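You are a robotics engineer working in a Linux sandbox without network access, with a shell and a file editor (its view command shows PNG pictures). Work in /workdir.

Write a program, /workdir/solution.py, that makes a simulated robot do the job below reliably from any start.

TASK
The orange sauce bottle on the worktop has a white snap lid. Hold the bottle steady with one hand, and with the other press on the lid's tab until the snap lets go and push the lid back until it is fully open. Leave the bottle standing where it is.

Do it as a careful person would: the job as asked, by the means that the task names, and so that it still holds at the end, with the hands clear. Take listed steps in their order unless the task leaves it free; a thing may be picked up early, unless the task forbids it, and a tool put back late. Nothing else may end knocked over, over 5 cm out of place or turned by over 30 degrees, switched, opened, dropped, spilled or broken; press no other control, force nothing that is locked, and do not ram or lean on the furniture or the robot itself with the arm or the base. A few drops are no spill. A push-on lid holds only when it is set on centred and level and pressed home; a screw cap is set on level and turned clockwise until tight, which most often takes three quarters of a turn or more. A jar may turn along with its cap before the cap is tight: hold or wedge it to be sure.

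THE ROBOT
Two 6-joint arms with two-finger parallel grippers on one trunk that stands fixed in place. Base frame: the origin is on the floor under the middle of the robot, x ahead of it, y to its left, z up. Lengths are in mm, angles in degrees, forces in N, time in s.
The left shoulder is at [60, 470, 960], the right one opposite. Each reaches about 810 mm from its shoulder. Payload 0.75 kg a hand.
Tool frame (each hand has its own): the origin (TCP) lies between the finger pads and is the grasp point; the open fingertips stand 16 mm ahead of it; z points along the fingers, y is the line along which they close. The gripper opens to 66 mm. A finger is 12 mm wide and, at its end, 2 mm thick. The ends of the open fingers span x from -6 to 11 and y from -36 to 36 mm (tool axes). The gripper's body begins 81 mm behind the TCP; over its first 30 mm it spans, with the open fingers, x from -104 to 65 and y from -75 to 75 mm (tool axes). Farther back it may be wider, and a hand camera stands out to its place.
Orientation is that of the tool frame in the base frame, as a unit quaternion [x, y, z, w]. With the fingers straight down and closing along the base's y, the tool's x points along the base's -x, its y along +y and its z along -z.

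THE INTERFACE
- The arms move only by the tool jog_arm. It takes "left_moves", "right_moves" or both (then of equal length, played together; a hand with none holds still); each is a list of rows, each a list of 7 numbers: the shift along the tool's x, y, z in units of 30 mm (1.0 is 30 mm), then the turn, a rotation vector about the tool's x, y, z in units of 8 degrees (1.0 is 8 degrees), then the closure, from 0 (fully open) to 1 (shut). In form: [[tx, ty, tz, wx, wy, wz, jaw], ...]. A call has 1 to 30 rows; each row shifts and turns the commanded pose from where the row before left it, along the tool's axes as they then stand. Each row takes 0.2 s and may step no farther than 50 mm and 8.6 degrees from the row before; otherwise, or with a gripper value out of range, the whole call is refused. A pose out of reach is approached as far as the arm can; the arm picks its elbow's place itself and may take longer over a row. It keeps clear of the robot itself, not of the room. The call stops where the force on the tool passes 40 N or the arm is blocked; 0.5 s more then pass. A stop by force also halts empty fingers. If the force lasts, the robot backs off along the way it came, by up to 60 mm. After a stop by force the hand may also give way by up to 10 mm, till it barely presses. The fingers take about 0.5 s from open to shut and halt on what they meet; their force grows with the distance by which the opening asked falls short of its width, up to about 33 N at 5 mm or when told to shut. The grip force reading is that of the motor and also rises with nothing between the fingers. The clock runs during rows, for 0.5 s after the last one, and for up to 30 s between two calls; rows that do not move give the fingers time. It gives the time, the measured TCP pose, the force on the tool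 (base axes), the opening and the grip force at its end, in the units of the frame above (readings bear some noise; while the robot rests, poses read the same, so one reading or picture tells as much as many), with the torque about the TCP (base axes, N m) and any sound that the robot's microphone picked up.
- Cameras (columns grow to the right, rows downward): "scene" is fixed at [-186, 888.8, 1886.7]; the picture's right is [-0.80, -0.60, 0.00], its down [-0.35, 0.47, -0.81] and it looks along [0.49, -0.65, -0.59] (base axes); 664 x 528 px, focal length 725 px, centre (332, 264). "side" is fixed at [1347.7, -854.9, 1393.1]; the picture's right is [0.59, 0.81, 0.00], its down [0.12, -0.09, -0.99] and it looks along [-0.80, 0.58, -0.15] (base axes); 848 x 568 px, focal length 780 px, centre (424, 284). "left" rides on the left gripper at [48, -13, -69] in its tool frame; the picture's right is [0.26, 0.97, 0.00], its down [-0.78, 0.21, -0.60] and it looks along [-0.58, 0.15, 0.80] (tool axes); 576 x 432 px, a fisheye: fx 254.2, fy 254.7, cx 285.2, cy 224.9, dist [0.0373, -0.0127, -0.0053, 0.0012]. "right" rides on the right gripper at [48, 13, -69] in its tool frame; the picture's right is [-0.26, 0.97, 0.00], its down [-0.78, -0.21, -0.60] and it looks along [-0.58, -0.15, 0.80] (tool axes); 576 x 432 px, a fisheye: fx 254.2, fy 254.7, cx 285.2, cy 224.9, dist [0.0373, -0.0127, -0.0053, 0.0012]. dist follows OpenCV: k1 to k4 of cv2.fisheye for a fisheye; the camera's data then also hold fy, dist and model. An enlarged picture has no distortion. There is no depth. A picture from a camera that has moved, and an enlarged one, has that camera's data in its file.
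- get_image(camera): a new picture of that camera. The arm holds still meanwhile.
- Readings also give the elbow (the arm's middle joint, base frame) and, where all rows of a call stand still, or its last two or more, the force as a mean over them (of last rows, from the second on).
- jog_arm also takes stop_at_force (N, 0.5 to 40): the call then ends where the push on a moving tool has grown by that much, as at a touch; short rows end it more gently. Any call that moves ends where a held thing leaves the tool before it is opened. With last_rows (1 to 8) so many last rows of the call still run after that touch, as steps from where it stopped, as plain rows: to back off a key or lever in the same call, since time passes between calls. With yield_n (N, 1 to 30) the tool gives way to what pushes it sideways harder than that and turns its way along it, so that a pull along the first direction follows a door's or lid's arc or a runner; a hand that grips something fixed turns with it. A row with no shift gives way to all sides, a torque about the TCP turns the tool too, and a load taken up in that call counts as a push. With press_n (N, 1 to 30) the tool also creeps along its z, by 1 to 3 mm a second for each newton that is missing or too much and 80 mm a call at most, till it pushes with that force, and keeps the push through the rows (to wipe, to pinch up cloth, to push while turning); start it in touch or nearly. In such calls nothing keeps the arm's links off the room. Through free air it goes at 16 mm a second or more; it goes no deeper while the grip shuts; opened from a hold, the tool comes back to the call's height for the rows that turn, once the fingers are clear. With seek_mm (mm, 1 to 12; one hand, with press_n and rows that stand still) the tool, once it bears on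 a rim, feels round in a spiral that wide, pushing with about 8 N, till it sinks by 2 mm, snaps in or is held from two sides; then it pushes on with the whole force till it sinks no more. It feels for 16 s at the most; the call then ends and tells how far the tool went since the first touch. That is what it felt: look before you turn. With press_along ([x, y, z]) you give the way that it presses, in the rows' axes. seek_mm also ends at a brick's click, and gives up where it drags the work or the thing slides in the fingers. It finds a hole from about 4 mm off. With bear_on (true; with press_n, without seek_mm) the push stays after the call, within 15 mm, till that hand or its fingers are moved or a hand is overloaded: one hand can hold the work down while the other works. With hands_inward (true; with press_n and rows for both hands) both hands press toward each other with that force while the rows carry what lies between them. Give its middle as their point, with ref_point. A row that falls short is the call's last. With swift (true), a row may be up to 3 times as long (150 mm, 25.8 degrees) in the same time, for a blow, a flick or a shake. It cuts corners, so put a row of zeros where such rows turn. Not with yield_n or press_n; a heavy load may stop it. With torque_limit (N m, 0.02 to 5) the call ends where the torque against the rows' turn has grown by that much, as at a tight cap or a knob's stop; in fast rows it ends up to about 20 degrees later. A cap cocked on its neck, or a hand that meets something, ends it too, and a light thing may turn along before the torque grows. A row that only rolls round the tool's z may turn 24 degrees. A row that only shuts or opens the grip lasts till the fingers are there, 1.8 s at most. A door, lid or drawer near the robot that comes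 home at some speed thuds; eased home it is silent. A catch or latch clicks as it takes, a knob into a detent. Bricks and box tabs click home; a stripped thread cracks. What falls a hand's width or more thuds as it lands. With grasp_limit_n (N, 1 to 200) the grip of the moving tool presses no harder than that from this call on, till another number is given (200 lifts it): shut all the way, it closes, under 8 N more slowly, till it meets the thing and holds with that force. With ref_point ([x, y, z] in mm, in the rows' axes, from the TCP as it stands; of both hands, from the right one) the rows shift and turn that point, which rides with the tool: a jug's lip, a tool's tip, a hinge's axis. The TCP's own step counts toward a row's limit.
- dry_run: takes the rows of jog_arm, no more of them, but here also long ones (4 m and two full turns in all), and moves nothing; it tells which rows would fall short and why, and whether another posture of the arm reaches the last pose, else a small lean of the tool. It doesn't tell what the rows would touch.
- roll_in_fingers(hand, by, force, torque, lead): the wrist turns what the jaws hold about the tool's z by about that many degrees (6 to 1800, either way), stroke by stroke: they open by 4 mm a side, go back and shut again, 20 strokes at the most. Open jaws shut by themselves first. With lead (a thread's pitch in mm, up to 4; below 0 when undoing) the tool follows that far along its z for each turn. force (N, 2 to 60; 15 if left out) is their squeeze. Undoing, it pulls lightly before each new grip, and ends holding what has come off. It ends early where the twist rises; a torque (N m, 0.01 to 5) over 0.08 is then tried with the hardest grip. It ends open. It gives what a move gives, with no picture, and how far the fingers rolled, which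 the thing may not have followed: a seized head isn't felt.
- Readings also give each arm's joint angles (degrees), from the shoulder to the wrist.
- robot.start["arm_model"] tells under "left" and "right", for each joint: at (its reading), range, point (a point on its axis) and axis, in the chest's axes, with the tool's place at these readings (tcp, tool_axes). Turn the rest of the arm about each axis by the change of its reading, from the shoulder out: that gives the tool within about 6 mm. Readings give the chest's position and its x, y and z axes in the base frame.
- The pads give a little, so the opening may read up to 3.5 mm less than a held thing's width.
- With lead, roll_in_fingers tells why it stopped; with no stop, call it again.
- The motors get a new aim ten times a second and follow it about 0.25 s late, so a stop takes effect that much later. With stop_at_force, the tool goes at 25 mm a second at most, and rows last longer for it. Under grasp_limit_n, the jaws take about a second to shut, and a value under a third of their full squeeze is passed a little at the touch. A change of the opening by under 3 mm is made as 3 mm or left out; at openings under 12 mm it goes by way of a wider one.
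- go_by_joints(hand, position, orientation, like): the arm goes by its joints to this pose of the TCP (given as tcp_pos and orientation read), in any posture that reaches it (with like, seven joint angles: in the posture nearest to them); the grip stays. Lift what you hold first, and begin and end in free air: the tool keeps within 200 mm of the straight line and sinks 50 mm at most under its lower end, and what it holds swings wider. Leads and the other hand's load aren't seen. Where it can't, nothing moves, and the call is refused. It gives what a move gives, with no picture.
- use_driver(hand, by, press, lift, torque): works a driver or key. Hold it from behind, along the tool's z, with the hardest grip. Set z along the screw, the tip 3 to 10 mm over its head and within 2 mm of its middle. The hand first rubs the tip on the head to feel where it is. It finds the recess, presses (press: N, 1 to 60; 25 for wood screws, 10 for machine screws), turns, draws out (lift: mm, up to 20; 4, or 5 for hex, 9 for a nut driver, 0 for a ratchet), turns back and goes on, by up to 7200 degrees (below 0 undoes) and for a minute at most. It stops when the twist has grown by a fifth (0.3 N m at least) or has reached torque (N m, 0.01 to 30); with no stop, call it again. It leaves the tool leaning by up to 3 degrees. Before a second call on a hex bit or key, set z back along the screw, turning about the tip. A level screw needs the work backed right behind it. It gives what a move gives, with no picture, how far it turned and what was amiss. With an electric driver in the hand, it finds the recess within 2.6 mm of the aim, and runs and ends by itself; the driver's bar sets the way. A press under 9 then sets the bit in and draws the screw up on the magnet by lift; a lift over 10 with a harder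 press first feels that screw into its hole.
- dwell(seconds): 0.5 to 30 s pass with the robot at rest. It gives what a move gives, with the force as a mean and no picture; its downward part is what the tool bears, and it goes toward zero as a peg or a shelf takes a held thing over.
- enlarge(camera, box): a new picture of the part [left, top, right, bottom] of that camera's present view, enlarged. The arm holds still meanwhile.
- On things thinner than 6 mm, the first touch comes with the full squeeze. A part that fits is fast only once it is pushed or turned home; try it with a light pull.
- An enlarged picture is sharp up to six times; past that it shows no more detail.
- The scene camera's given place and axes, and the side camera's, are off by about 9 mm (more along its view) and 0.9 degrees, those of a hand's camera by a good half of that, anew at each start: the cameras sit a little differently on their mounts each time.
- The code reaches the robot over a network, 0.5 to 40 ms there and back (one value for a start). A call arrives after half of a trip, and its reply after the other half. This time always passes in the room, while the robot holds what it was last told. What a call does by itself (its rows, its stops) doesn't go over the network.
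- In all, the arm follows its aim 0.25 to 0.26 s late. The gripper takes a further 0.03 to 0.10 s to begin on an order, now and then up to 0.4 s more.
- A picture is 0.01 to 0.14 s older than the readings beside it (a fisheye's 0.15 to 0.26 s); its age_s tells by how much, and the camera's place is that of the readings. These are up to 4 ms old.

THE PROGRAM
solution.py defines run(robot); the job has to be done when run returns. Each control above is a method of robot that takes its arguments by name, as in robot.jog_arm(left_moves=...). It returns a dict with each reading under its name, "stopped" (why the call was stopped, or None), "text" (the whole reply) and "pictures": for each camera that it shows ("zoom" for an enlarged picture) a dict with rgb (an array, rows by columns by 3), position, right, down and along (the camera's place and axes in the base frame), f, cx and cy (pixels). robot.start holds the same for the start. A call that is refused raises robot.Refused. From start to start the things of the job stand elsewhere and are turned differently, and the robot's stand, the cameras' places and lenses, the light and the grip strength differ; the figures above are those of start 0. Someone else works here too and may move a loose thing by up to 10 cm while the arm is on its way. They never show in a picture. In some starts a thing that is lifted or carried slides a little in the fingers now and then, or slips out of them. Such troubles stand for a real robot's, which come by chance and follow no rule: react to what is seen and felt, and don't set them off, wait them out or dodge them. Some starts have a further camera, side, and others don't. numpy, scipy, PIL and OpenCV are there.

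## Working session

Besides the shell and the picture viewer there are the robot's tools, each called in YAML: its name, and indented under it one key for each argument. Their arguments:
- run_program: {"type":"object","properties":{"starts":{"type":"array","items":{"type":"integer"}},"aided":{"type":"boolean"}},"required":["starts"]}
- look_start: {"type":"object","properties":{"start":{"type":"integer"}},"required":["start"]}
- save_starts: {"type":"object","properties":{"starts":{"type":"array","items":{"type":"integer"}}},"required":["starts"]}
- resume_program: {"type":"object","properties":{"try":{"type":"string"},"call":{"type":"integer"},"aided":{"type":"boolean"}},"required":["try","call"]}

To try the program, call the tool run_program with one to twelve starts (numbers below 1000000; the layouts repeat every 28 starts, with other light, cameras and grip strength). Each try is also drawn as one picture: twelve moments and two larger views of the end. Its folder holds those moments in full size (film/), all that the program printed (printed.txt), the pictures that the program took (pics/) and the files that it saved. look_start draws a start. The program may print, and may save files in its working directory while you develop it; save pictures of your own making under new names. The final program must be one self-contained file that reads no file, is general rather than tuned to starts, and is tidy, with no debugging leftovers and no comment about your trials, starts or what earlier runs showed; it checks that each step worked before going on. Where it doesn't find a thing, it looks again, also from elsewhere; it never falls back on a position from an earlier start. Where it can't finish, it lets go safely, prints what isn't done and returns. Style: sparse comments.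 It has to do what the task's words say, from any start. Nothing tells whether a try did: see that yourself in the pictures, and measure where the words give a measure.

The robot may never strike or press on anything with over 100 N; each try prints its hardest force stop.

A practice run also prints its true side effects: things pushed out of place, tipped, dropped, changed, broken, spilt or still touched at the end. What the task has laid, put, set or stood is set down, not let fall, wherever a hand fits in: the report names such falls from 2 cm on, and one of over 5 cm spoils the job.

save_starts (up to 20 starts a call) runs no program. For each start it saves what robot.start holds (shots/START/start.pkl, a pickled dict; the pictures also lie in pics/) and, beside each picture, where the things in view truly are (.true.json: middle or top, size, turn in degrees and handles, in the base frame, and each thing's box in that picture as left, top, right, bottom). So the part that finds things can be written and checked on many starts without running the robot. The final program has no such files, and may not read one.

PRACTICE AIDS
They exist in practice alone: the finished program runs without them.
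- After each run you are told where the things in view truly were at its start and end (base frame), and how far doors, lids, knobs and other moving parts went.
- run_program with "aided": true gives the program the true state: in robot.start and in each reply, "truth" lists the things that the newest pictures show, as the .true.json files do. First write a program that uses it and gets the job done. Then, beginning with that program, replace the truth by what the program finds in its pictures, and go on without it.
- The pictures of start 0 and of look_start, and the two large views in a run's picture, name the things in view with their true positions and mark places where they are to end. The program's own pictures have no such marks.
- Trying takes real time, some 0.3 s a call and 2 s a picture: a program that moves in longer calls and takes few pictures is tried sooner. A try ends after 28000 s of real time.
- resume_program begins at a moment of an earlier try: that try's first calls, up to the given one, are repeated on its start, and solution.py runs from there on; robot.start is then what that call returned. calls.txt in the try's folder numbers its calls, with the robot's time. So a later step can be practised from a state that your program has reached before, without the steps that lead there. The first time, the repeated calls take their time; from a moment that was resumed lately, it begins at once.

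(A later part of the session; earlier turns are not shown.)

```bash
cd /workdir && ls && ls dev src src_v3 && cat runs/041_start28030/trace.txt | head -150
```

```text
dev
pics
runs
shots
solution.py
src
src_v1
src_v2
src_v3
start0
dev:
a.png
b.png
base.py
build.sh
dbg.py
e1.py
e2.py
e3.py
e4.py
e5.py
e6.py
e7.py
faults.py
final_a302.py
finger.py
lifts.py
mont.py
plot.py
probe.py
probe2.py
scenes0.png
scenes1.png
shape.pkl
shape.py
stats.py
t1.py
t10.py
t11.py
t12.py
t13.py
t14.py
t15.py
t16.py
t17.py
t18.py
t19.py
t2.py
t20.py
t21.py
t22.py
t23.py
t24.py
t25.py
t3.py
t4.py
t5.py
t6.py
t7.py
t8.py
t9.py
tab.py
trace.py
unwrap.py
viz.py

src:
a_vision.py
b_arm.py
c_job.py

src_v3:
a_vision.py
b_arm.py
c_job.py
[  1   0.0] search q 0.97 0.93 lead 0.80 [ 493.6 -137.8 1109.7] yaw 8 B[494, -146, 1012] y100 t0 L-0.0
[  1   0.0] == locate  B[494, -146, 1012] y100 t0 L-0.0
[  2   7.2]   joints r [  5.1  25.2   0.   53.1  92.6 102.6 101.9] off [-0.1 -0.3  0.  -0.7 -0.5  0.2  0.2] F [-21.2  -3.7 -10.3]
[  3   9.1]   jog r tip [ 14.7 -80.3 288.5] err [0.7 1.8 3.6] F [-25.5  -4.6  -8.1] lag [-0.1 -0.3  0.7] B[494, -146, 1012] y100 t0 L-0.0
[  5   9.1] search q 0.62 0.95 lead 0.31 [ 497.  -143.6 1098. ] yaw 10 B[494, -146, 1012] y100 t0 L-0.0
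[  7  20.9]   joints l [  63.8   11.3    0.    74.1  -79.7   24.2 -101.2] off [ 0.2 -0.2  0.  -0.1 -0.1  0.5 -0.1] F [-5.7 13.8 -3.5]
[  8  22.8]   jog l tip [-56.7  60.9 283.2] err [-1.1 -1.1 -1.6] F [-10.2  16.6  -2.4] lag [-0.1 -0.3 -1. ] B[494, -146, 1012] y100 t0 L-0.0
[ 10  22.8] search q 0.86 0.92 lead 0.68 [ 492.8 -144.7 1102.3] yaw 10 B[494, -146, 1012] y100 t0 L-0.0
[ 10  22.8] == take_position right psi -82 hold -50 mounts [-2.8  1.1  3.2]0.88 [-3.5 -0.2 -0.8]0.92 B[494, -146, 1012] y100 t0 L-0.0
[ 11  25.5]   jog l tip [-47.   52.6 220.8] err [-0.8 -2.9 -2.2] F [ 3.2 -3.4  6.7] lag [ 0.1 -0.3 -0. ] B[494, -146, 1012] y100 t0 L-0.0
[ 12  25.5]  track q 0.87 0.86 moved [-0.7  0.4 -0.4] turn [-0.1 -0.2 -0. ]
[ 13  27.5]   jog l tip [-35.5  38.4 171.3] err [-2.1 -1.8 -0.8] F [-9.9 17.9  1.7] lag [-0.4 -0.4 -0.5] B[494, -146, 1012] y100 t0 L-0.0
[ 14  27.5]  track q 0.89 1.00 moved [-0.   0.2  0.5] turn [-0.2 -0.1 -0.4]
[ 15  29.2]   jog l tip [-15.8  17.2 175.8] err [-1.6 -0.2  3.6] F [-13.9  19.9   0.1] lag [-0.4 -0.4 -0.5] B[494, -146, 1012] y100 t0 L-0.0
[ 16  29.2]  track q 0.85 0.83 moved [ 0.5 -0.4 -0.3] turn [0.  0.2 0.2]
[ 17  30.8]   jog l tip [ -2.6   1.6 172.1] err [ 0.1 -1.9  1.8] F [-15.1  21.6   0.8] lag [-0.4 -0.4  0.1] B[494, -146, 1012] y100 t0 L-0.0
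[ 18  32.4]   jog l tip [  8.3 -11.1 176.1] err [ 0.3 -1.3  7.8] F [-14.3  20.3   3. ] lag [-0.3 -0.4  0.3] B[494, -146, 1012] y100 t0 L-0.0
[ 19  33.7]   jog l tip [  5.9 -12.  175.4] err [-2.2 -2.3  7.1] F [ 3.7 -5.2  2.8] lag [-0.  -0.8  0.8] B[494, -146, 1012] y100 t0 L-0.0
[ 20  35.0]   jog l tip [  5.8 -11.6 168.6] err [-2.3 -1.8  0.6] F [  8.  -10.6  -1.2] lag [-0.3 -2.  -0. ] B[494, -146, 1012] y100 t0 L-0.0
[ 21  35.0]  track q 0.85 0.72 moved [ 0.6  0.3 -1. ] turn [-0.1 -0.3  0.1]
[ 22  36.5]   grip l tip [  6.7 -10.4 169. ] F [  7.9 -13.1   0.5] gap 47.9 B[494, -146, 1012] y100 t0 L-0.0
[ 23  38.6]   bear_down l tip [  5.9  -6.7 170.7] F [ 7.2 -8.7 15.7] gap 47.5 B[493, -144, 1012] y100 t1 L-0.0
[ 24  38.6]  track q 0.76 0.85 moved [-0.4  3.7  0.9] turn [-1.1 -0.3  0.3]
[ 24  38.6] == take_hold gap 47.5 [ -2.9   4.  160.9] B[493, -144, 1012] y100 t1 L-0.0
[ 25  38.6]  track q 0.64 1.00 moved [-0.2  1.9  2.2] turn [-0.9 -0.1  0.7]
[ 26  40.9]   jog r tip [  5.6 -59.5 229.3] err [-2.1  1.3  3.4] F [27.8  2.8  2.2] lag [ 0.1 -2.3 -0. ] B[493, -144, 1012] y100 t1 L-0.0
[ 26  40.9]   grip r tip [  5.6 -59.5 229.3] F [27.8  2.8  2.2] gap 66.1 B[493, -144, 1012] y100 t1 L-0.0
[ 27  40.9]  track q 0.68 1.00 moved [-0.9 -1.  -2. ] turn [-0.5 -0.2  0.2]
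[ 28  40.9]  lid 0.0 0.0 peak 0.58 margin 0.39
[ 28  40.9] == inspect seen 0.0 B[493, -144, 1012] y100 t1 L-0.0
[ 29  43.0]   grip r tip [  6.  -58.3 230.3] F [12.   1.5 -3. ] gap 0.0 B[493, -144, 1012] y100 t1 L-0.0
[ 30  45.3]   jog r tip [ 41.2   2.1 198.7] err [-0.7  0.   3.2] F [-26.   -8.1  -3.4] lag [ 0.1 -0.3 -0.2] B[493, -144, 1012] y100 t1 L-0.0
[ 31  45.3]  track q 0.05 1.00 moved [-1.6  2.4 -2.8] turn [-0.5 -0.3 -0.3]
[ 32  46.9]   jog r tip [ 28.7   2.1 191.6] err [0.6 0.2 1.9] F [29.   6.3 -1.1] lag [ 0.1 -2.6 -0. ] B[493, -144, 1012] y100 t1 L-0.0
[ 33  46.9]  track q 0.05 1.00 moved [-0.4 -1.  -0.7] turn [-0.3  0.  -0.5]
[ 34  48.3]   jog r tip [ 20.8   3.5 190.4] err [-0.2  1.5  0.8] F [26.6  5.5 -1.3] lag [-0.  -2.6 -0. ] B[493, -144, 1012] y100 t1 L-0.0
[ 35  48.3]  track q 0.00 1.00 moved [ 0.  -0.2 -0.5] turn [ 0.  0. -0.]
[ 36  49.7]   jog r tip [ 20.5   4.  192.4] err [-0.3  1.2 -4.1] F [ 3.8 -1.4 -9.5] lag [-0.1 -2.4 -1.5] B[493, -144, 1012] y100 t1 L-0.0
[ 37  49.7]  track q 0.00 1.00 moved [-0.2 -0.1  0.6] turn [ 0.1 -0.1 -0. ]
[ 38  51.1]   jog r tip [ 20.6   4.2 195.9] err [-0.1  1.1 -1.6] F [  1.7  -0.6 -10.7] lag [-0.3 -2.5 -1.6] B[493, -143, 1012] y100 t1 L0.5
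[ 39  51.1]  track q 0.00 1.00 moved [0.1 0.2 0.1] turn [ 0.1 -0.4 -0. ]
[ 40  52.5]   jog r tip [ 20.5   4.4 202.3] err [-0.3  1.4  1. ] F [ 1.8  0.5 -8.1] lag [-0.4 -2.2 -1.6] B[493, -143, 1012] y100 t1 L10.0
[ 41  53.8]   jog r tip [ 18.4   3.9 216.5] err [-2.   0.9  8.2] F [ 1.1  1.  -8. ] lag [-0.4 -1.7 -1.6] B[493, -144, 1012] y100 t1 L29.5
[ 41  53.8] == press_tab  B[493, -144, 1012] y100 t1 L29.5
[ 42  55.1]   jog r tip [ 19.5   3.8 225.6] err [-3.7 -0.   9. ] F [-21.1  -4.5  -4. ] lag [-0.4  0.9 -1.6] B[493, -143, 1012] y100 t1 L31.3
[ 43  56.6]   jog r tip [ 22.7   2.5 206.8] err [ 0.   0.4 -2.4] F [1.  1.6 4.2] lag [-0.4 -0.3 -0. ] B[493, -143, 1012] y100 t1 L31.3
[ 44  58.1]   jog r tip [ 16.2   2.7 206.5] err [ 3.8 -1.7 -9. ] F [33.4  6.2 -1.2] lag [ 0.4 -3.6  0. ] B[491, -145, 1012] y100 t2 L31.3
[ 44  58.1] == lift_tab  B[491, -145, 1012] y100 t2 L31.3
[ 45  59.6]   jog r tip [ 30.1   3.9 210.7] err [-1.1  1.2 -1.8] F [-24.5  -5.4  -4.5] lag [-0.3 -0.3 -0.9] B[493, -144, 1012] y100 t1 L31.3
[ 46  61.8]   jog r tip [  8.8 -58.1 225. ] err [ 0.9  2.7 -1.2] F [26.1  4.6  2. ] lag [-0.4 -3.  -0. ] B[493, -144, 1012] y100 t1 L31.3
[ 47  63.5]   grip r tip [  8.3 -59.  225.4] F [25.2  4.3  2.2] gap 66.1 B[493, -143, 1012] y100 t1 L31.3
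[ 48  63.5]  track q 0.71 0.95 moved [ 0.9 -0.5  3.4] turn [0.5 0.4 1.2]
[ 49  63.5]  lid 32.0 32.0 peak 0.67 margin 0.53
[ 49  63.5] == inspect seen 32.0 B[493, -143, 1012] y100 t1 L31.3
[ 50  65.7]   grip r tip [  5.4 -58.7 221.6] F [14.2  3.3 -1.9] gap 0.0 B[493, -143, 1012] y100 t1 L31.3
[ 51  68.0]   jog r tip [ 40.1   5.7 192.7] err [-1.7  3.7 -2.8] F [-25.7  -7.   -2.8] lag [ 0.1 -0.3 -0.6] B[493, -143, 1012] y100 t1 L31.2
[ 52  68.0]  track q 0.05 0.45 moved [-1.3  2.3 -3.3] turn [ 0.6 -0.3  0.2]
[ 53  68.0]  track q 0.05 0.50 moved [-1.2  1.9 -3. ] turn [ 0.5 -0.2  0.2]
[ 53  68.0] TROUBLE in lift_tab the right hand lost sight of the bottle
[ 53  68.0] TROUBLE in open_lid the right hand lost sight of the bottle
[ 53  68.0] TROUBLE in attempt the right hand lost sight of the bottle
[ 54  69.6]   jog r tip [ 57.2   4.8 193.5] err [ 1.6 -0.1  1.4] F [-28.6  -6.3  -3. ] lag [-0.1 -0.4 -1.3] B[493, -143, 1012] y100 t1 L31.2
[ 55  71.9]   jog r tip [  9.6 -61.6 222.4] err [ 1.7 -0.7 -3.8] F [26.4  4.4  1.9] lag [-0. -3. -0.] B[493, -143, 1012] y100 t1 L31.2
[ 56  74.1]   jog r tip [ 11.5 -84.4 281.5] err [ 0.9 -1.8 -3.1] F [-26.3  -0.9  -7.5] lag [ 0.  -0.3 -0.6] B[493, -143, 1012] y100 t1 L31.2
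[ 57  76.6]   grip r tip [ 11.6 -84.3 281.1] F [-0.5 -0.3 -0.2] gap 66.1 B[493, -143, 1012] y100 t1 L31.2
[ 62  81.1]   ease_off l tip [  8.5 -13.1 168.6] F [-11.1  16.7   0.5] gap 47.1 B[495, -145, 1012] y101 t1 L31.1
[ 63  83.4]   grip l tip [  8.7 -13.1 167.6] F [-6.4  8.  -0.2] gap 66.1 B[493, -145, 1012] y101 t0 L31.1
[ 64  84.9]   jog l tip [  0.2  -0.3 175.7] err [-0.   0.4  2.6] F [ 16.2 -23.9  -4. ] lag [ 0.4 -2.5 -0. ] B[493, -145, 1012] y101 t0 L31.1
[ 65  86.5]   jog l tip [-11.9  14.3 179.1] err [-0.8  0.9  5.8] F [ 15.2 -23.2  -3.3] lag [ 0.1 -2.5 -0. ] B[493, -145, 1012] y101 t0 L31.1
[ 66  87.8]   jog l tip [ -9.8  14.9 178.2] err [1.2 1.5 5. ] F [-9.8 14.7 -1. ] lag [-0.   0.  -0.8] B[493, -145, 1012] y101 t0 L31.1
[ 67  89.5]   jog l tip [-29.4  36.3 178.3] err [ 0.9 -0.   5.1] F [ 13.6 -21.4  -2.4] lag [ 0.1 -2.5 -0. ] B[493, -145, 1012] y101 t0 L31.1
[ 68  90.8]   jog l tip [-30.4  37.  178.5] err [-0.1  0.6  5.2] F [ 2.8 -4.6  6.2] lag [ 0.1 -0.1  0. ] B[493, -145, 1012] y101 t0 L31.1
[ 69  93.5]   jog l tip [-53.   66.3 287.3] err [0.1 2.  2.4] F [-1.1  0.1 -8.3] lag [ 0.1 -2.4 -1. ] B[493, -145, 1012] y101 t0 L31.1
[ 69  93.5]   grip l tip [-53.   66.3 287.3] F [-1.1  0.1 -8.3] gap 66.1 B[493, -145, 1012] y101 t0 L31.1
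[ 69  93.5] == clear_away  B[493, -145, 1012] y101 t0 L31.1
[ 70  94.9]   jog r tip [ 10.6 -84.2 283.3] err [ 0.8 -1.5 -1.5] F [29.7  1.3  5.1] lag [ 0.2 -3.4  0.8] B[493, -145, 1012] y101 t0 L31.1
[ 72  94.9] search q 0.61 0.47 lead 0.25 [ 495.5 -142.9 1107.7] yaw 12 B[493, -145, 1012] y101 t0 L31.1
[ 73  97.1]   jog l tip [-54.2  65.1 287.7] err [-1.3  0.9  2.9] F [-8.7 14.2 -6.1] lag [-0.4 -0.5 -0.8] B[493, -145, 1012] y101 t0 L31.1
[ 75  97.1] search q 0.87 0.51 lead 0.24 [ 489.7 -142.9 1101.3] yaw 11 B[493, -145, 1012] y101 t0 L31.1
[ 75  97.1] == take_position right psi -84 hold -51 mounts [-2.8  1.1  3.2]0.88 [-3.5 -0.2 -0.8]0.92 B[493, -145, 1012] y101 t0 L31.1
[ 76 100.1]   jog l tip [-46.9  53.4 227.3] err [-1.6 -3.1  4.1] F [ 2.5 -3.6  5.6] lag [-0.4 -0.3 -0. ] B[493, -145, 1012] y101 t0 L31.1
[ 77 100.1]  track q 0.90 0.91 moved [ 0.5 -0.  -0.8] turn [-0.1 -0.  -0.1]
[ 78 102.0]   jog l tip [-33.6  41.3 174.3] err [-0.9  0.4  2.2] F [-4.   6.1  3.6] lag [-0.4 -0.3 -0.9] B[493, -145, 1012] y101 t0 L31.1
[ 79 102.0]  track q 0.91 1.00 moved [ 0.  -0.3 -0. ] turn [ 0.   0.  -0.5]
[ 80 103.8]   jog l tip [-14.2  17.9 168.5] err [-0.3  0.4 -3.6] F [-13.9  19.8  -0.4] lag [-0.4 -0.4 -1.4] B[493, -145, 1012] y101 t0 L31.1
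[ 81 103.8]  track q 0.87 1.00 moved [ 0.4 -0.5  0. ] turn [-0.2  0.   0.3]
[ 82 105.4]   jog l tip [ -3.4   1.8 169.6] err [-0.6 -1.5 -0.4] F [-14.7  21.6   0.9] lag [-0.4 -0.4 -1. ] B[493, -145, 1012] y101 t0 L31.1
[ 83 107.0]   jog l tip [  8.   -9.8 166.6] err [ 0.1  0.1 -1.5] F [-14.8  20.7   1.5] lag [-0.4 -0.4 -1.1] B[493, -145, 1012] y101 t0 L31.1
[ 84 107.0]  track q 0.83 0.78 moved [ 0.8  0.7 -1. ] turn [-0.2 -0.1 -0.1]
[ 85 108.6]   grip l tip [  7.3 -10.8 167.5] F [-8.1 11.1  1.8] gap 48.3 B[494, -145, 1012] y101 t0 L31.1
[ 86 110.7]   bear_down l tip [  7.6  -9.  168.7] F [ 6.9 -9.6 15.8] gap 48.3 B[494, -144, 1012] y100 t1 L31.1
[ 87 110.7]  track q 0.74 0.85 moved [1.5 2.1 0.4] turn [-0.6  0.2 -0.1]
[ 87 110.7] == take_hold gap 48.3 [ -2.6   3.4 159.5] B[494, -144, 1012] y100 t1 L31.1
[ 88 110.7]  track q 0.61 1.00 moved [ 1.8  3.5 -1.7] turn [-0.9  0.2 -0.5]
[ 89 113.0]   jog r tip [  7.6 -62.3 226.9] err [ 0.4 -1.4  0.7] F [24.1  1.8  2.6] lag [ 0.1 -3.2 -0. ] B[494, -144, 1012] y101 t1 L31.1
[ 89 113.0]   grip r tip [  7.6 -62.3 226.9] F [24.1  1.8  2.6] gap 66.1 B[494, -144, 1012] y101 t1 L31.1
[ 90 113.0]  track q 0.76 1.00 moved [-1.7  0.5 -3. ] turn [-0.5 -0.4  0.1]
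[ 91 113.0]  lid 32.0 32.0 peak 0.69 margin 0.56
[ 91 113.0] == inspect seen 32.0 B[494, -144, 1012] y101 t1 L31.1
[ 92 115.4]   grip r tip [  9.1 -62.6 228.2] F [22.1  2.3  1.5] gap 0.0 B[494, -143, 1012] y101 t1 L31.0
[ 93 117.7]   jog r tip [ 43.6   2.2 190.1] err [ 1.5  0.2 -5.5] F [-25.8  -7.2  -1.9] lag [ 0.1 -0.3 -1.1] B[494, -143, 1012] y101 t1 L31.0
[ 94 119.0]   jog r tip [ 43.4   2.2 195.5] err [ 1.3  0.2 -0.2] F [23.   4.9 -1.1] lag [ 0.  -2.9 -0.7] B[494, -143, 1012] y101 t1 L31.0
[ 95 119.0]  track q 0.00 0.50 moved [ 0.6  0.1 -0.8] turn [-0.  0.  0.]
[ 96 119.0]  track q 0.00 0.50 moved [ 0.7  0.1 -0.9] turn [-0.  0.  0.]
[ 96 119.0] TROUBLE in lift_tab the right hand lost sight of the bottle
[ 96 119.0] TROUBLE in open_lid the right hand lost sight of the bottle
[ 96 119.0] TROUBLE in attempt the right hand lost sight of the bottle
[ 97 120.4]   jog r tip [ 59.    2.6 194.2] err [ 0.1  1.1 -0.8] F [-30.4  -7.   -3.5] lag [-0.2 -0.4 -1.6] B[494, -143, 1012] y101 t1 L31.0
[ 98 122.7]   jog r tip [  9.9 -61.4 220.8] err [ 2.7 -0.5 -5.3] F [27.4  4.6  2.2] lag [-0.2 -3.8 -0. ] B[494, -143, 1012] y101 t1 L31.0
[ 99 124.8]   jog r tip [ 12.8 -83.  276.2] err [ 3.  -0.3 -8.5] F [-21.9  -1.8  -6.6] lag [-0.2 -0.3 -1.2] B[494, -143, 1012] y101 t1 L31.0
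[100 127.4]   grip r tip [ 12.9 -83.  276.3] F [-8.3 -0.7 -3.7] gap 66.1 B[494, -143, 1012] y101 t1 L30.9
[105 131.9]   ease_off l tip [  8.5 -14.2 167.5] F [-15.7  21.7   0.6] gap 48.3 B[496, -146, 1012] y101 t1 L30.9
[106 134.2]   grip l tip [  8.6 -14.2 166.6] F [-5.6  8.3  0.2] gap 66.1 B[494, -145, 1012] y101 t0 L30.9
[107 135.7]   jog l tip [  0.8  -1.  178.3] err [ 0.4 -0.5  5. ] F [ 15.4 -22.6  -4.3] lag [ 0.2 -2.9 -0. ] B[494, -145, 1012] y101 t0 L30.9
[108 137.0]   jog l tip [ -0.5  -0.3 173.1] err [-1.   0.2  0. ] F [ 13.5 -18.3  -1.6] lag [ 0.1 -2.3 -0. ] B[494, -145, 1012] y101 t0 L30.9
[109 138.7]   jog l tip [-11.7  14.  173.4] err [-0.9  0.5  0.3] F [ 15.2 -22.5  -2.9] lag [ 0.1 -2.7 -0. ] B[494, -145, 1012] y101 t0 L30.9
[110 140.2]   jog l tip [-28.5  36.1 174.5] err [ 1.  -0.8  1.4] F [ 13.5 -21.8  -2.8] lag [ 0.1 -2.9 -0. ] B[494, -145, 1012] y101 t0 L30.9
[111 142.9]   jog l tip [-50.9  67.6 287.4] err [1.1 2.4 2.5] F [-0.2  0.  -8.1] lag [ 0.1 -2.4 -1.2] B[494, -145, 1012] y101 t0 L30.9
[111 142.9]   grip l tip [-50.9  67.6 287.4] F [-0.2  0.  -8.1] gap 66.1 B[494, -145, 1012] y101 t0 L30.9
[111 142.9] == clear_away  B[494, -145, 1012] y101 t0 L30.9
[112 144.3]   jog r tip [ 10.1 -83.2 280.1] err [ 0.6 -0.4 -4.8] F [19.1  2.5  1.4] lag [-0.2 -2.7 -0. ] B[494, -145, 1012] y101 t0 L30.9
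[114 144.3] search q 0.71 0.47 lead 0.34 [ 496.9 -143.2 1105.3] yaw 12 B[494, -145, 1012] y101 t0 L30.9
[115 146.4]   jog l tip [-54.3  65.1 287.1] err [-1.5  0.6  2.3] F [-8.1 19.2 -4. ] lag [ 0.2  0.1 -1.5] B[494, -145, 1012] y101 t0 L30.9
[117 146.4] search q 0.85 0.54 lead 0.30 [ 490.9 -143.4 1102.8] yaw 12 B[494, -145, 1012] y101 t0 L30.9
[117 146.4] == take_position right psi -84 hold -52 mounts [-2.8  1.1  3.2]0.88 [-3.5 -0.2 -0.8]0.92 B[494, -145, 1012] y101 t0 L30.9
[118 149.2]   jog l tip [-45.4  56.8 216.6] err [-0.9 -0.1 -6.3] F [1.1 1.  4.5] lag [ 0.1 -0.3 -0. ] B[494, -145, 1012] y101 t0 L30.9
[119 149.2]  track q 0.90 0.80 moved [ 0.3  0.2 -1. ] turn [ 0.  -0.  -0.2]
[120 151.2]   jog l tip [-33.6  39.8 169.6] err [-1.3 -1.3 -2.4] F [-9.2 17.4  1.8] lag [-0.4 -0.3 -0.6] B[494, -145, 1012] y101 t0 L30.9
[121 151.2]  track q 0.89 1.00 moved [ 0.2 -0.7 -0.1] turn [-0.1  0.  -0.5]
[122 152.9]   jog l tip [-14.4  16.  175.5] err [-0.6 -1.7  3.3] F [-13.1  19.8  -0.5] lag [-0.4 -0.4 -0.1] B[494, -145, 1012] y101 t0 L30.9
[123 152.9]  track q 0.81 0.83 moved [ 1.  -0.4 -0. ] turn [-0.1  0.2  0.4]
[124 154.5]   jog l tip [ -4.6   2.5 174.7] err [-1.8 -1.   4.3] F [-13.9  21.2   0. ] lag [-0.4 -0.4 -0.7] B[494, -145, 1012] y101 t0 L30.9
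[125 156.0]   jog l tip [  8.1 -10.4 168.1] err [ 0.3 -0.4  0.1] F [-14.8  20.6   2.4] lag [-0.4 -0.4 -0.5] B[494, -145, 1012] y101 t0 L30.9
[126 156.0]  track q 0.86 0.73 moved [ 0.2  0.4 -1.2] turn [-0.3 -0.3 -0.1]
[127 157.6]   grip l tip [  7.7 -11.8 169.7] F [-5.8  7.1  3.7] gap 46.7 B[494, -145, 1012] y101 t0 L30.9
[128 159.7]   bear_down l tip [  7.5  -9.4 171.1] F [ 3.6 -6.1 15.7] gap 46.7 B[494, -144, 1012] y101 t1 L30.9
[129 159.7]  track q 0.70 0.79 moved [0.9 1.9 0.7] turn [-0.3 -0.   0.4]
[129 159.7] == take_hold gap 46.7 [ -2.2   3.1 161.6] B[494, -144, 1012] y101 t1 L30.9
[130 159.7]  track q 0.68 0.93 moved [ 1.   1.7 -0.2] turn [-0.6 -0.2 -0.3]
[131 161.9]   jog r tip [  6.9 -59.4 224. ] err [ 0.4  1.6 -2.1] F [27.4  2.8  2.8] lag [ 0.1 -2.7 -0. ] B[494, -144, 1012] y101 t1 L30.8
[131 161.9]   grip r tip [  6.9 -59.4 224. ] F [27.4  2.8  2.8] gap 66.1 B[494, -144, 1012] y101 t1 L30.8
[132 161.9]  track q 0.74 1.00 moved [-1.5  1.6 -3.4] turn [-0.7 -0.2  0.3]
[133 161.9]  lid 32.0 32.0 peak 0.72 margin 0.58
[133 161.9] == inspect seen 32.0 B[494, -144, 1012] y101 t1 L30.8
[134 164.1]   grip r tip [  7.8 -61.4 226.1] F [18.3  1.  -0.6] gap 0.0 B[494, -144, 1012] y101 t1 L30.8
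[135 166.4]   jog r tip [ 41.8   2.5 195.1] err [-0.1  0.5 -0.5] F [-26.5  -7.4  -2.4] lag [ 0.1 -0.3 -0.2] B[494, -144, 1012] y101 t1 L30.8
[136 166.4]  track q 0.05 0.50 moved [-1.1  2.5 -2.4] turn [ 0.6 -0.3  0.2]
[137 166.4]  track q 0.00 0.50 moved [ 0.9  0.5 -1. ] turn [-0.  0.  0.]
[137 166.4] TROUBLE in lift_tab the right hand lost sight of the bottle
[137 166.4] TROUBLE in open_lid the right hand lost sight of the bottle
```

```bash
cd /workdir && cat src/c_job.py
```

```text
# ---------------------------------------------------------------- tool poses in the bottle's frame

def hand_pose(point, way, pitch, on_tool):
    axes = tool_axes(way, pitch)
    return Pose(np.asarray(point, float) - axes @ on_tool, axes)


def lookout_pose(way):
    return hand_pose((CAP_TOP + 70) * UP, way, 0, [0, 0, 100])


def hold_pose(way):
    return hand_pose(HOLD_HEIGHT * UP, way, 0, [TIP_MIDDLE, 0, 4])


def inspect_pose(way):
    return hand_pose((SEAM + 20) * UP, way, FOLD_PITCH, [TIP_MIDDLE, 0, TIP_Z + 62])


def tab_pose(way, distance=CAP_RADIUS + 1, height=SEAM - 6):
    """The upper corner of the shut fingertips beside the cap, under the tab."""
    return hand_pose([distance, 2 * heading(way)[1], height], way, 0, [TIP_TOP, 0, TIP_Z])


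def fold_pose(way, angle):
    """The fingertips against the lid's underside when it stands at angle."""
    radius = np.interp(angle, [30, 70, 110, 150], [34.5, 29, 29, 33])
    point = HINGE + turn([0, -angle, 0]) @ [radius, 4 * heading(way)[1], -5]
    return hand_pose(point, way, FOLD_PITCH, [TIP_MIDDLE, 0, TIP_Z])


def is_under_lid(tip):
    """Whether the fingertips are above the collar and have not slipped past the tab."""
    x, _, z = tip - HINGE
    return tip[2] > CAP_TOP + 3 and np.hypot(x, z) < TAB_REACH - 2


# ---------------------------------------------------------------- sharing out the work

Plan = namedtuple("Plan", "opener opener_heading holder holder_heading")


def holding(way):
    behind_hinge = max(35 - abs(way), 0)
    return [lookout_pose(way), hold_pose(way).backed(65), hold_pose(way)], (behind_hinge / 22) ** 2


def opening(way):
    askew = 180 - abs(way)
    path = [lookout_pose(way), tab_pose(way, 42), tab_pose(way)] + [fold_pose(way, a) for a in (55, 110, FULLY_OPEN)]
    return path, (askew / 45) ** 2 + (max(askew - 70, 0) / 8) ** 2


def rate_headings(hand, role):
    """The cost of each heading (base frame) from which the hand could play the role."""
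    straight = azimuth(hand.bottle.p - hand.arm.shoulder)
    costs = {}
    for h in range(-180, 180, 4):
        if abs(h - straight) < 85:
            path, cost = role(hand.way(h))
            costs[h] = cost + hand.arm.strain([hand.bottle @ pose for pose in path]) + ((h - straight) / 55) ** 2
    return costs


def rate_plans(hands):
    costs = {}
    for opener, holder in (hands, hands[::-1]):
        opens, holds = rate_headings(opener, opening), rate_headings(holder, holding)
        for a, b in product(opens, holds):
            crowding = max(115 - abs(wrap(a - b)), 0)
            costs[Plan(opener, a, holder, b)] = opens[a] + holds[b] + (crowding / 15) ** 2
    return costs


# ---------------------------------------------------------------- the job

class Job:
    def __init__(self, robot):
        self.robot = robot
        self.hands = Hand(robot, "left"), Hand(robot, "right")
        self.opener = self.holder = None
        self.ways = {}  # the hands that are down at the bottle, with their headings in its frame
        self.lid = 0.0

    def locate(self):
        """A rough pose of the bottle from the fixed cameras, else from the hands' cameras."""
        for camera in ("scene", "side", "scene"):
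            if camera in self.robot.start["pictures"]:
                view = View(self.robot.get_image(camera=camera)["pictures"][camera])
                for foot in likely_places(view, WORKTOP_MIDDLE, WORKTOP_SPAN, [0]):
                    fit, lead = search_bottle(view, foot)
                    if fit.body > 0.45 and lead > CLEAR_LEAD:
                        return fit.pose
        for hand in self.hands:
            side = np.sign(hand.arm.shoulder[1])
            hand.travel(Pose(WORKTOP_MIDDLE + [-150, 230 * side, 360], tool_axes(-65 * side, 15)))
            if hand.find(WORKTOP_MIDDLE, WORKTOP_SPAN):
                return hand.bottle
        raise Trouble("the bottle was not found")

    def expect(self, bottle):
        for hand in self.hands:
            hand.bottle = upright(bottle)

    def take_position(self):
        """Bring both hands to where they look down on the bottle, by a plan that suits what they see."""
        if self.hands[0].bottle is None:
            self.expect(self.locate())
        plan = None
        for _ in range(6):
            costs = rate_plans(self.hands)
            best = min(costs, key=costs.get)
            if costs.get(plan, np.inf) < costs[best] + 1.5:
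                self.opener, self.holder = plan.opener, plan.holder
                return plan
            plan = best
            roles = (plan.opener, plan.opener_heading), (plan.holder, plan.holder_heading)
            lookouts = {hand: hand.bottle @ lookout_pose(hand.way(h)) for hand, h in roles}
            for hand, lookout in lookouts.items():
                if not hand.is_near(lookout):
                    hand.go_home()
            for hand, lookout in lookouts.items():
                expected = hand.bottle
                hand.travel(lookout)
                found = hand.find(expected.p)
                if not found or np.linalg.norm(hand.bottle.p - expected.p) > 60:
                    self.expect(hand.bottle if found else self.locate())
                    plan = None
                    break
        raise Trouble("the hands do not see the bottle where it was expected")

    def take_hold(self, base_heading):
        """Grip the bottle's shoulder and press it down on the worktop."""
        hand = self.holder
        self.ways[hand] = hand.way(base_heading)
        hold = hold_pose(self.ways[hand])
        hand.servo(hold.backed(85).shifted(55 * UP), 15.0, hand.watch)
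        hand.servo(hold.backed(65).shifted(4 * UP), 8.0, hand.watch)
        hand.servo(hold.backed(35).shifted(4 * UP), [3.0, 3.0, 5.0], hand.watch)
        hand.reach(hold.backed(17).shifted(2 * UP), 3.0, tries=1)
        hand.servo(hold, [2.5, 2.5, 3.0], hand.watch)
        hand.grip(1.0)
        if not 30 < hand.gap < 61:
            raise Trouble("the fingers did not close on the bottle's shoulder")
        hand.bear_down(HOLD_DOWN_FORCE)
        hand.watch()
        if not hand.is_at(hold, [9.0, 9.0, 16.0]):
            raise Trouble("the bottle does not sit between the fingers")

    def open_lid(self, base_heading):
        hand = self.opener
        if not hand.track(BOTTLE_BOX, False) and not hand.find(hand.bottle.p):
            raise Trouble(f"the {hand.name} hand lost sight of the bottle")
        self.ways[hand] = hand.way(base_heading)
        for _ in range(7):
            if self.inspect():
                return
            hand.grip(1.0)
            if self.lid < RAISED:
                self.lift_tab()
            else:
                self.fold_lid()
            hand.nudge([15, 0, 6])
        raise Trouble("the lid does not open fully")

    def inspect(self):
        """Measure the lid's angle through the open fingers. True if it is fully open."""
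        hand = self.opener
        hand.reach(inspect_pose(self.ways[hand]), 6.0)
        hand.grip(0.0)
        hand.watch()
        view, covered = hand.look_closely(hand.bottle(LID_BOX))
        self.lid = lid_angle(view, hand.bottle, covered, self.lid)
        return self.lid > FULLY_OPEN - LID_TOLERANCE

    def lift_tab(self):
        """Bring the shut fingertips under the tab and raise the lid part way."""
        hand = self.opener
        way = self.ways[hand]
        shut = self.lid < 7
        entry = tab_pose(way, CAP_RADIUS + 2.5, CAP_TOP + 2.5)

        def look():
            hand.track(CAP_BOX, shut)

        hand.servo(tab_pose(way, 42, SEAM), 5.0, lambda: hand.watch(CAP_BOX, shut))
        hand.servo(tab_pose(way, 28), [2.5, 3.0, 3.0], look)
        if self.lid > AJAR:
            hand.reach(entry, 2.5)
        else:
            self.press_tab(look)
        if hand.tip[2] > CAP_TOP + 6:  # the hand sprang up as the snap let go
            hand.nudge([5, 0, 0])
            hand.reach(entry, 2.5)
        if hand.tip[2] > CAP_TOP - 3:
            hand.jog(hand.bottle @ fold_pose(way, 30))
        for angle in (44, 58):
            if is_under_lid(hand.tip):
                hand.jog(hand.bottle @ fold_pose(way, angle))

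    def press_tab(self, look):
        """Slide the fingertips up the cap's side until the tab gives."""
        hand = self.opener
        hand.servo(tab_pose(self.ways[hand]), [1.2, 3.0, 3.5], look)
        for _ in range(14):
            x, y, z = hand.tip
            if z > CAP_TOP - 1 or hand.force[2] < -MOST_LIFT_FORCE:
                break
            hand.nudge([np.clip(CAP_RADIUS + 0.7 - x, -2, 0), np.clip(y, -3, 3) - y, 6])
            if hand.tip[2] < SEAM + 1:
                look()

    def fold_lid(self):
        """Follow the lid's arc over the hinge and press it lightly against its stop."""
        hand = self.opener
        way = self.ways[hand]
        first = np.clip(self.lid - 15, 30, 120)
        hand.reach(fold_pose(way, first).shifted([18, 0, 0]), 4.0)
        for angle in np.linspace(first, FULLY_OPEN, int((FULLY_OPEN - first) / 16) + 2):
            hand.reach(fold_pose(way, angle), 5.0, tries=2)
        for _ in range(4):
            hand.nudge([-1, 0, -5])
            if hand.force[2] > STOP_FORCE:
                break

    def withdraw(self, hand):
        """Take the hand back to its lookout; the holder first slides off the bottle on the level."""
        if hand not in self.ways:
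            return
        way = self.ways[hand]
        if hand is self.holder:
            if hand.jaw:
                hand.ease_off()
            hand.grip(0.0)
            hold = hold_pose(way).shifted(5 * UP)
            for distance in (12, 30, 60):
                if hold.inverse()(hand.pose.p)[2] > -distance:
                    hand.reach(hold.backed(distance), 5.0, tries=2)
        elif hand.jaw:
            hand.nudge([15, 0, 0])
            hand.reach(inspect_pose(way), 10.0, tries=2)
        hand.reach(lookout_pose(way), 15.0)
        hand.grip(0.0)
        del self.ways[hand]

    def attempt(self):
        plan = self.take_position()
        self.take_hold(plan.holder_heading)
        self.open_lid(plan.opener_heading)
        self.withdraw(self.holder)
        if not self.inspect():
            raise Trouble("the lid did not stay fully open")

    def clear_away(self):
        """Take both hands off the bottle, the opener first. True if they are clear."""
        for hand in (self.opener, self.holder):
            for _ in range(3):
                with suppress(Trouble, self.robot.Refused):
                    self.withdraw(hand)
        return not self.ways

    def retire(self):
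        """Open both hands and raise those that are clear."""
        for hand in filter(None, (self.opener, self.holder)):
            with suppress(Trouble, self.robot.Refused):
                hand.grip(0.0)
                if hand not in self.ways:
                    hand.jog(hand.raised(hand.tool), step=25.0)


def run(robot):
    job = Job(robot)
    done, clear = False, True
    for _ in range(ATTEMPTS):
        try:
            job.attempt()
            done = True
        except (Trouble, robot.Refused) as trouble:
            print(f"Attempt given up: {trouble}.")
        clear = job.clear_away()
        if done or not clear:
            break
    job.retire()
    if done:
        print(f"The bottle stands and its lid is fully open (seen at {job.lid:.0f} degrees).")
    else:
        print("NOT DONE: the lid is not confirmed to be fully open.")
    if not clear:
        print("NOT DONE: a hand could not be taken clear of the bottle.")
```

```bash
cd /workdir && cat src/b_arm.py
```

```text
# ---------------------------------------------------------------- arms

def tool_axes(direction, pitch):
    """Fingers pointing along the heading and down by pitch, closing level, camera on top."""
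    forward = heading(direction) * np.cos(np.radians(pitch)) - UP * np.sin(np.radians(pitch))
    upward = unit(UP - forward * forward[2])
    return np.column_stack([upward, np.cross(forward, upward), forward])


def upright(pose):
    return Pose(pose(SEAM * UP) - SEAM * UP, turn(azimuth(pose.R[:, 0]) * UP))


def strides(a, b, mm, degrees=5.0):
    """How many steps of at most that shift and turn lie between two poses."""
    return max(np.linalg.norm(b.p - a.p) / mm, np.linalg.norm(turn_between(a.R, b.R)) / degrees)


class Arm:
    """Kinematics from the robot's arm model. Joints: waist, shoulder, (unused), elbow, roll, bend, roll."""

    def __init__(self, start, name):
        model = start["arm_model"][name]
        points = np.array(model["point"]) + start["chest position"]
        self.shoulder = points[1]
        self.upper, self.fore = np.linalg.norm(points[3] - points[1]), np.linalg.norm(points[5] - points[3])
        self.hand = np.linalg.norm(np.array(model["tcp"]) - model["point"][5])
        self.sense = np.sign(model["axis"][0][2])
        upper_arm = (points[3] - points[1]) @ turn(self.sense * model["at"][0] * UP)
        self.crook = np.degrees(np.arctan2(upper_arm[0], upper_arm[2])) - model["at"][1]
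        self.limits = np.array(model["range"], float)

    def joints(self, tool):
        """Joint angles with a positive bend of the wrist; the elbow's is negative out of reach."""
        wrist = tool.backed(self.hand).p - self.shoulder
        distance = np.linalg.norm(wrist)
        cosine = (distance ** 2 - self.upper ** 2 - self.fore ** 2) / (2 * self.upper * self.fore)
        elbow = np.arccos(np.clip(cosine, -1, 1))
        shoulder = np.arctan2(np.hypot(*wrist[:2]), wrist[2])
        shoulder -= np.arctan2(self.fore * np.sin(elbow), self.upper + self.fore * np.cos(elbow))
        shoulder, elbow, waist = np.degrees(shoulder), np.degrees(elbow), azimuth(wrist)
        w = (turn(waist * UP) @ turn([0, shoulder + elbow, 0])).T @ tool.R
        first, last = azimuth(w[:2, 2]), azimuth([-w[2, 0], w[2, 1]])
        bend = np.degrees(np.arccos(np.clip(w[2, 2], -1, 1)))
        elbow = elbow + self.crook if distance < self.upper + self.fore else self.upper + self.fore - distance
        waist, first, last = self.sense * np.array([waist, first, last])
        return np.array([waist, shoulder - self.crook, 0, elbow, first, bend, last])

    def links(self, joints):
        """The axes of the arm's plane, the elbow's place and the tool's pose at these joint angles."""
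        waist, first, last = self.sense * joints[[0, 4, 6]]
        plane = turn(waist * UP)
        elbow = self.shoulder + plane @ turn([0, joints[1] + self.crook, 0]) @ UP * self.upper
        forearm = plane @ turn([0, joints[1] + joints[3], 0])
        axes = forearm @ turn(first * UP) @ turn([0, joints[5], 0]) @ turn(last * UP)
        return plane, elbow, Pose(elbow + forearm @ UP * self.fore, axes).backed(-self.hand)

    def moves(self, start, end):
        """The turns of waist, shoulder and elbow between two tool poses."""
        return (self.joints(end) - self.joints(start))[[0, 1, 3]]

    def play(self, tool):
        return PLAY + PLAY_PER_METRE * np.linalg.norm((tool.backed(120).p - self.shoulder)[:2]) / 1000

    def command(self, tool, lag):
        """The command that holds the tool in this pose while waist, shoulder and elbow trail by lag."""
        plane, elbow, _ = self.links(self.joints(tool))
        tool = swing(self.shoulder, lag[1] * plane[:, 1]) @ swing(elbow, lag[2] * plane[:, 1]) @ tool
        return swing(self.shoulder, lag[0] * self.sense * UP) @ tool

    def strain(self, path):
        """How near a path of tool poses comes to the joints' limits, full stretch and a straight wrist."""
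        q = np.unwrap([self.joints(tool) for tool in path], period=360, axis=0)
        low = self.limits[:, 0] + [10, 15, 0, 50, 30, 0, 30]
        high = self.limits[:, 1] - [10, 10, 0, 20, 30, 25, 30]
        over = np.maximum(np.maximum(low - q, q - high), 0).max(0) / [5, 8, 1, 13, 8, 8, 8]
        return (over ** 2).sum() + (max(22 - q[:, 5].min(), 0) / 6) ** 2


class Hand:
    """One hand and its camera. bottle is the bottle's pose as this hand's own readings place it."""

    def __init__(self, robot, name):
        self.robot, self.name = robot, name
        self.arm = Arm(robot.start, name)
        self.skew = np.eye(3)  # the tool's true axes in those that are read
        self.lag = np.zeros(3)
        self.jaw = 0.0
        self.bottle = None
        self.read(robot.start)
        self.home = self.arm.joints(self.reading)
        self.wide = robot.start["pictures"][name]
        self.camera = self.tool.inverse() @ camera_of(self.wide)
        self.mount, self.mount_quality = fit_mount(View(self.wide), self.tool, self.gap)

    def read(self, reply):
        axes = Rotation.from_quat(reply[self.name + "_orientation"]).as_matrix()
        self.reading = Pose(np.array(reply[self.name + "_tcp_pos"], float), axes)
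        self.gap = reply[self.name + "_finger_gap"]
        self.force = np.array(reply[self.name + "_wrist_force"], float)
        return reply

    @property
    def tool(self):
        return Pose(self.reading.p, self.reading.R @ self.skew)

    @property
    def pose(self):
        """The tool in the bottle's frame."""
        return self.bottle.inverse() @ self.tool

    @property
    def tip(self):
        return self.pose([TIP_TOP, 0, TIP_Z])

    def way(self, base_heading):
        """A heading in the bottle's frame."""
        return wrap(base_heading - azimuth(self.bottle.R[:, 0]))

    def send(self, rows, **options):
        for k in range(0, len(rows), 30):
            moves = [[*row, self.jaw] for row in rows[k:k + 30]]
            reply = self.read(self.robot.jog_arm(**{self.name + "_moves": moves}, **options))
            if reply["stopped"]:
                self.lag = np.zeros(3)
                raise Trouble(f"the {self.name} hand was stopped: {reply['stopped']}")

    def follow(self, path):
        """Play a path from the present reading on; the first rows take up the play of the joints that reverse."""
        start, end = path[0], path[-1]
        low, high = self.arm.play(end)
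        lag = np.clip(self.lag + 12 * self.arm.moves(start, end), np.minimum(low, self.lag), np.maximum(high, self.lag))
        commands = [self.arm.command(start, part) for part in (self.lag, (self.lag + lag) / 2)]
        commands += [self.arm.command(pose, lag) for pose in path]
        steps = [a.inverse() @ b for a, b in zip(commands, commands[1:])]
        self.send([np.r_[s.p / 30, turn_between(np.eye(3), s.R) / 8].tolist() for s in steps] + [STILL])
        held_back = np.clip(lag + self.arm.moves(self.reading, end), 2 * low - high, 2 * high - low)
        self.lag = np.where(self.arm.moves(start, self.reading) > 0.5, high, held_back)

    def jog(self, goal, step=15.0):
        start, shift, spin = self.reading, goal.p - self.tool.p, turn_between(self.tool.R, goal.R)
        parts = np.linspace(0, 1, int(strides(self.tool, goal, step)) + 2)
        self.follow([Pose(start.p + part * shift, turn(part * spin) @ start.R) for part in parts])

    def turn_joints(self, goal):
        def path(count):
            return [self.arm.links(q)[2] for q in np.linspace(self.arm.joints(self.reading), goal, count + 1)]

        rough = path(10)
        self.follow(path(int(10 * max(strides(a, b, 25.0) for a, b in zip(rough, rough[1:]))) + 1))

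    def raised(self, tool):
        """The pose well above the bottle, drawn in so that the arm stretches no farther."""
        return tool.shifted(0.1 * (self.arm.shoulder - tool.backed(self.arm.hand).p) * [1, 1, 0] + 70 * UP)

    def is_near(self, goal):
        return strides(self.tool, goal, 60.0, 8.0) < 1

    def go_home(self):
        if not self.is_near(self.arm.links(self.home)[2]):
            self.jog(self.raised(self.tool), step=25.0)
            self.turn_joints(self.home)

    def travel(self, goal):
        """Go to a pose above the bottle; long ways lead through the home posture and end from above."""
        if not self.is_near(goal):
            self.go_home()
            self.turn_joints(self.arm.joints(self.raised(Pose(goal.p, goal.R @ self.skew.T))))
        self.jog(goal, step=25.0)

    def grip(self, jaw):
        if jaw != self.jaw:
            self.jaw = jaw
            self.send([STILL] * 4)

    def bear_down(self, force):
        self.send([STILL] * 8, press_n=force, press_along=(-UP @ self.reading.R).tolist(), bear_on=True)

    def ease_off(self):
        """Take the downward push out of the soft joints, so that the hand stays put when it opens."""
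        for _ in range(8):
            rise = np.clip(1.5 * self.force[2], 3, 25) * UP @ self.reading.R
            self.send([np.r_[rise / 30, 0, 0, 0].tolist(), STILL])
            if self.force[2] < 1.5:
                break
        low, high = self.arm.play(self.reading)
        self.lag = np.array([0.0, high[1], low[2]])

    def nudge(self, shift):
        self.jog(self.bottle @ self.pose.shifted(shift))

    def is_at(self, goal, tolerance):
        return (np.abs(self.pose.p - goal.p) < tolerance).all()

    def reach(self, goal, tolerance, tries=4):
        """Go to a pose in the bottle's frame."""
        for _ in range(tries):
            self.jog(self.bottle @ goal)
            if self.is_at(goal, tolerance):
                break

    def servo(self, goal, tolerance, look):
        """Go to a pose in the bottle's frame and confirm it by look(), which renews the bottle's pose."""
        for _ in range(4):
            self.reach(goal, tolerance)
            if self.force[2] > BLOCKED_FORCE:
                raise Trouble(f"the {self.name} hand rests on something")
            look()
            if self.is_at(goal, 1.3 * np.asarray(tolerance)):
                return
        if not self.is_at(goal, 2.5 * np.asarray(tolerance)):
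            raise Trouble(f"the {self.name} hand does not get to its place")

    def view(self, picture):
        self.reading = camera_of(picture) @ self.camera.inverse()
        return View(picture, self.tool @ self.camera.shifted(self.mount))

    def look(self):
        """A whole picture, which also serves to check the camera's mount against the open fingers."""
        self.wide = self.robot.get_image(camera=self.name)["pictures"][self.name]
        view = View(self.wide)
        mount, quality = fit_mount(view, camera_of(self.wide) @ self.camera.inverse(), self.gap)
        if quality > self.mount_quality:
            self.mount, self.mount_quality = mount, quality
        return self.view(self.wide)

    def look_closely(self, points):
        """An enlarged picture round the points, and where the fingers cover it."""
        box = View(self.wide, self.tool @ self.camera.shifted(self.mount)).box_round(points, 18.0)
        view = self.view(self.robot.enlarge(camera=self.name, box=box)["pictures"]["zoom"])
        return view, finger_mask(view, self.tool, self.gap)

    def place_bottle(self, seen):
        """The bottle stands upright: what it seems to lean is the error of the hand's reading."""
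        righting = swing(self.reading.p, np.degrees(np.cross(seen.R[:, 2], UP)))
        self.skew = Rotation.from_matrix(self.reading.R.T @ righting.R @ self.tool.R).as_matrix()
        self.bottle = upright(righting @ seen)

    def find(self, near, span=(140, 140)):
        """Search round near for the bottle."""
        for foot in likely_places(self.look(), near, span, [-20, 0, 20]):
            view, covered = self.look_closely(foot + BOTTLE_BOX)
            fit, lead = search_bottle(view, foot, covered)
            if fit.body > 0.45 and fit.cap > 0.3 and lead > CLEAR_LEAD and fit.pose.R[2, 2] > 0.95:
                self.place_bottle(fit.pose)
                return True
        return False

    def track(self, box, lid_shut):
        """Renew the bottle's pose from a picture of this part of it; False if it is not seen there."""
        view, covered = self.look_closely(self.bottle(box))
        fit = fit_bottle(view, self.bottle, (10, 6, 4, 2, 1.2), (8.0, 1.5, 2.0), lid_shut, covered)
        seen = fit.body + fit.cap > 0.7 and max(fit.body, fit.cap) > 0.5
        if seen:
            self.place_bottle(fit.pose)
        return seen

    def watch(self, box=BOTTLE_BOX, lid_shut=False):
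        if not any(self.track(box, lid_shut) for _ in range(2)):
            raise Trouble(f"the {self.name} hand lost sight of the bottle")
```

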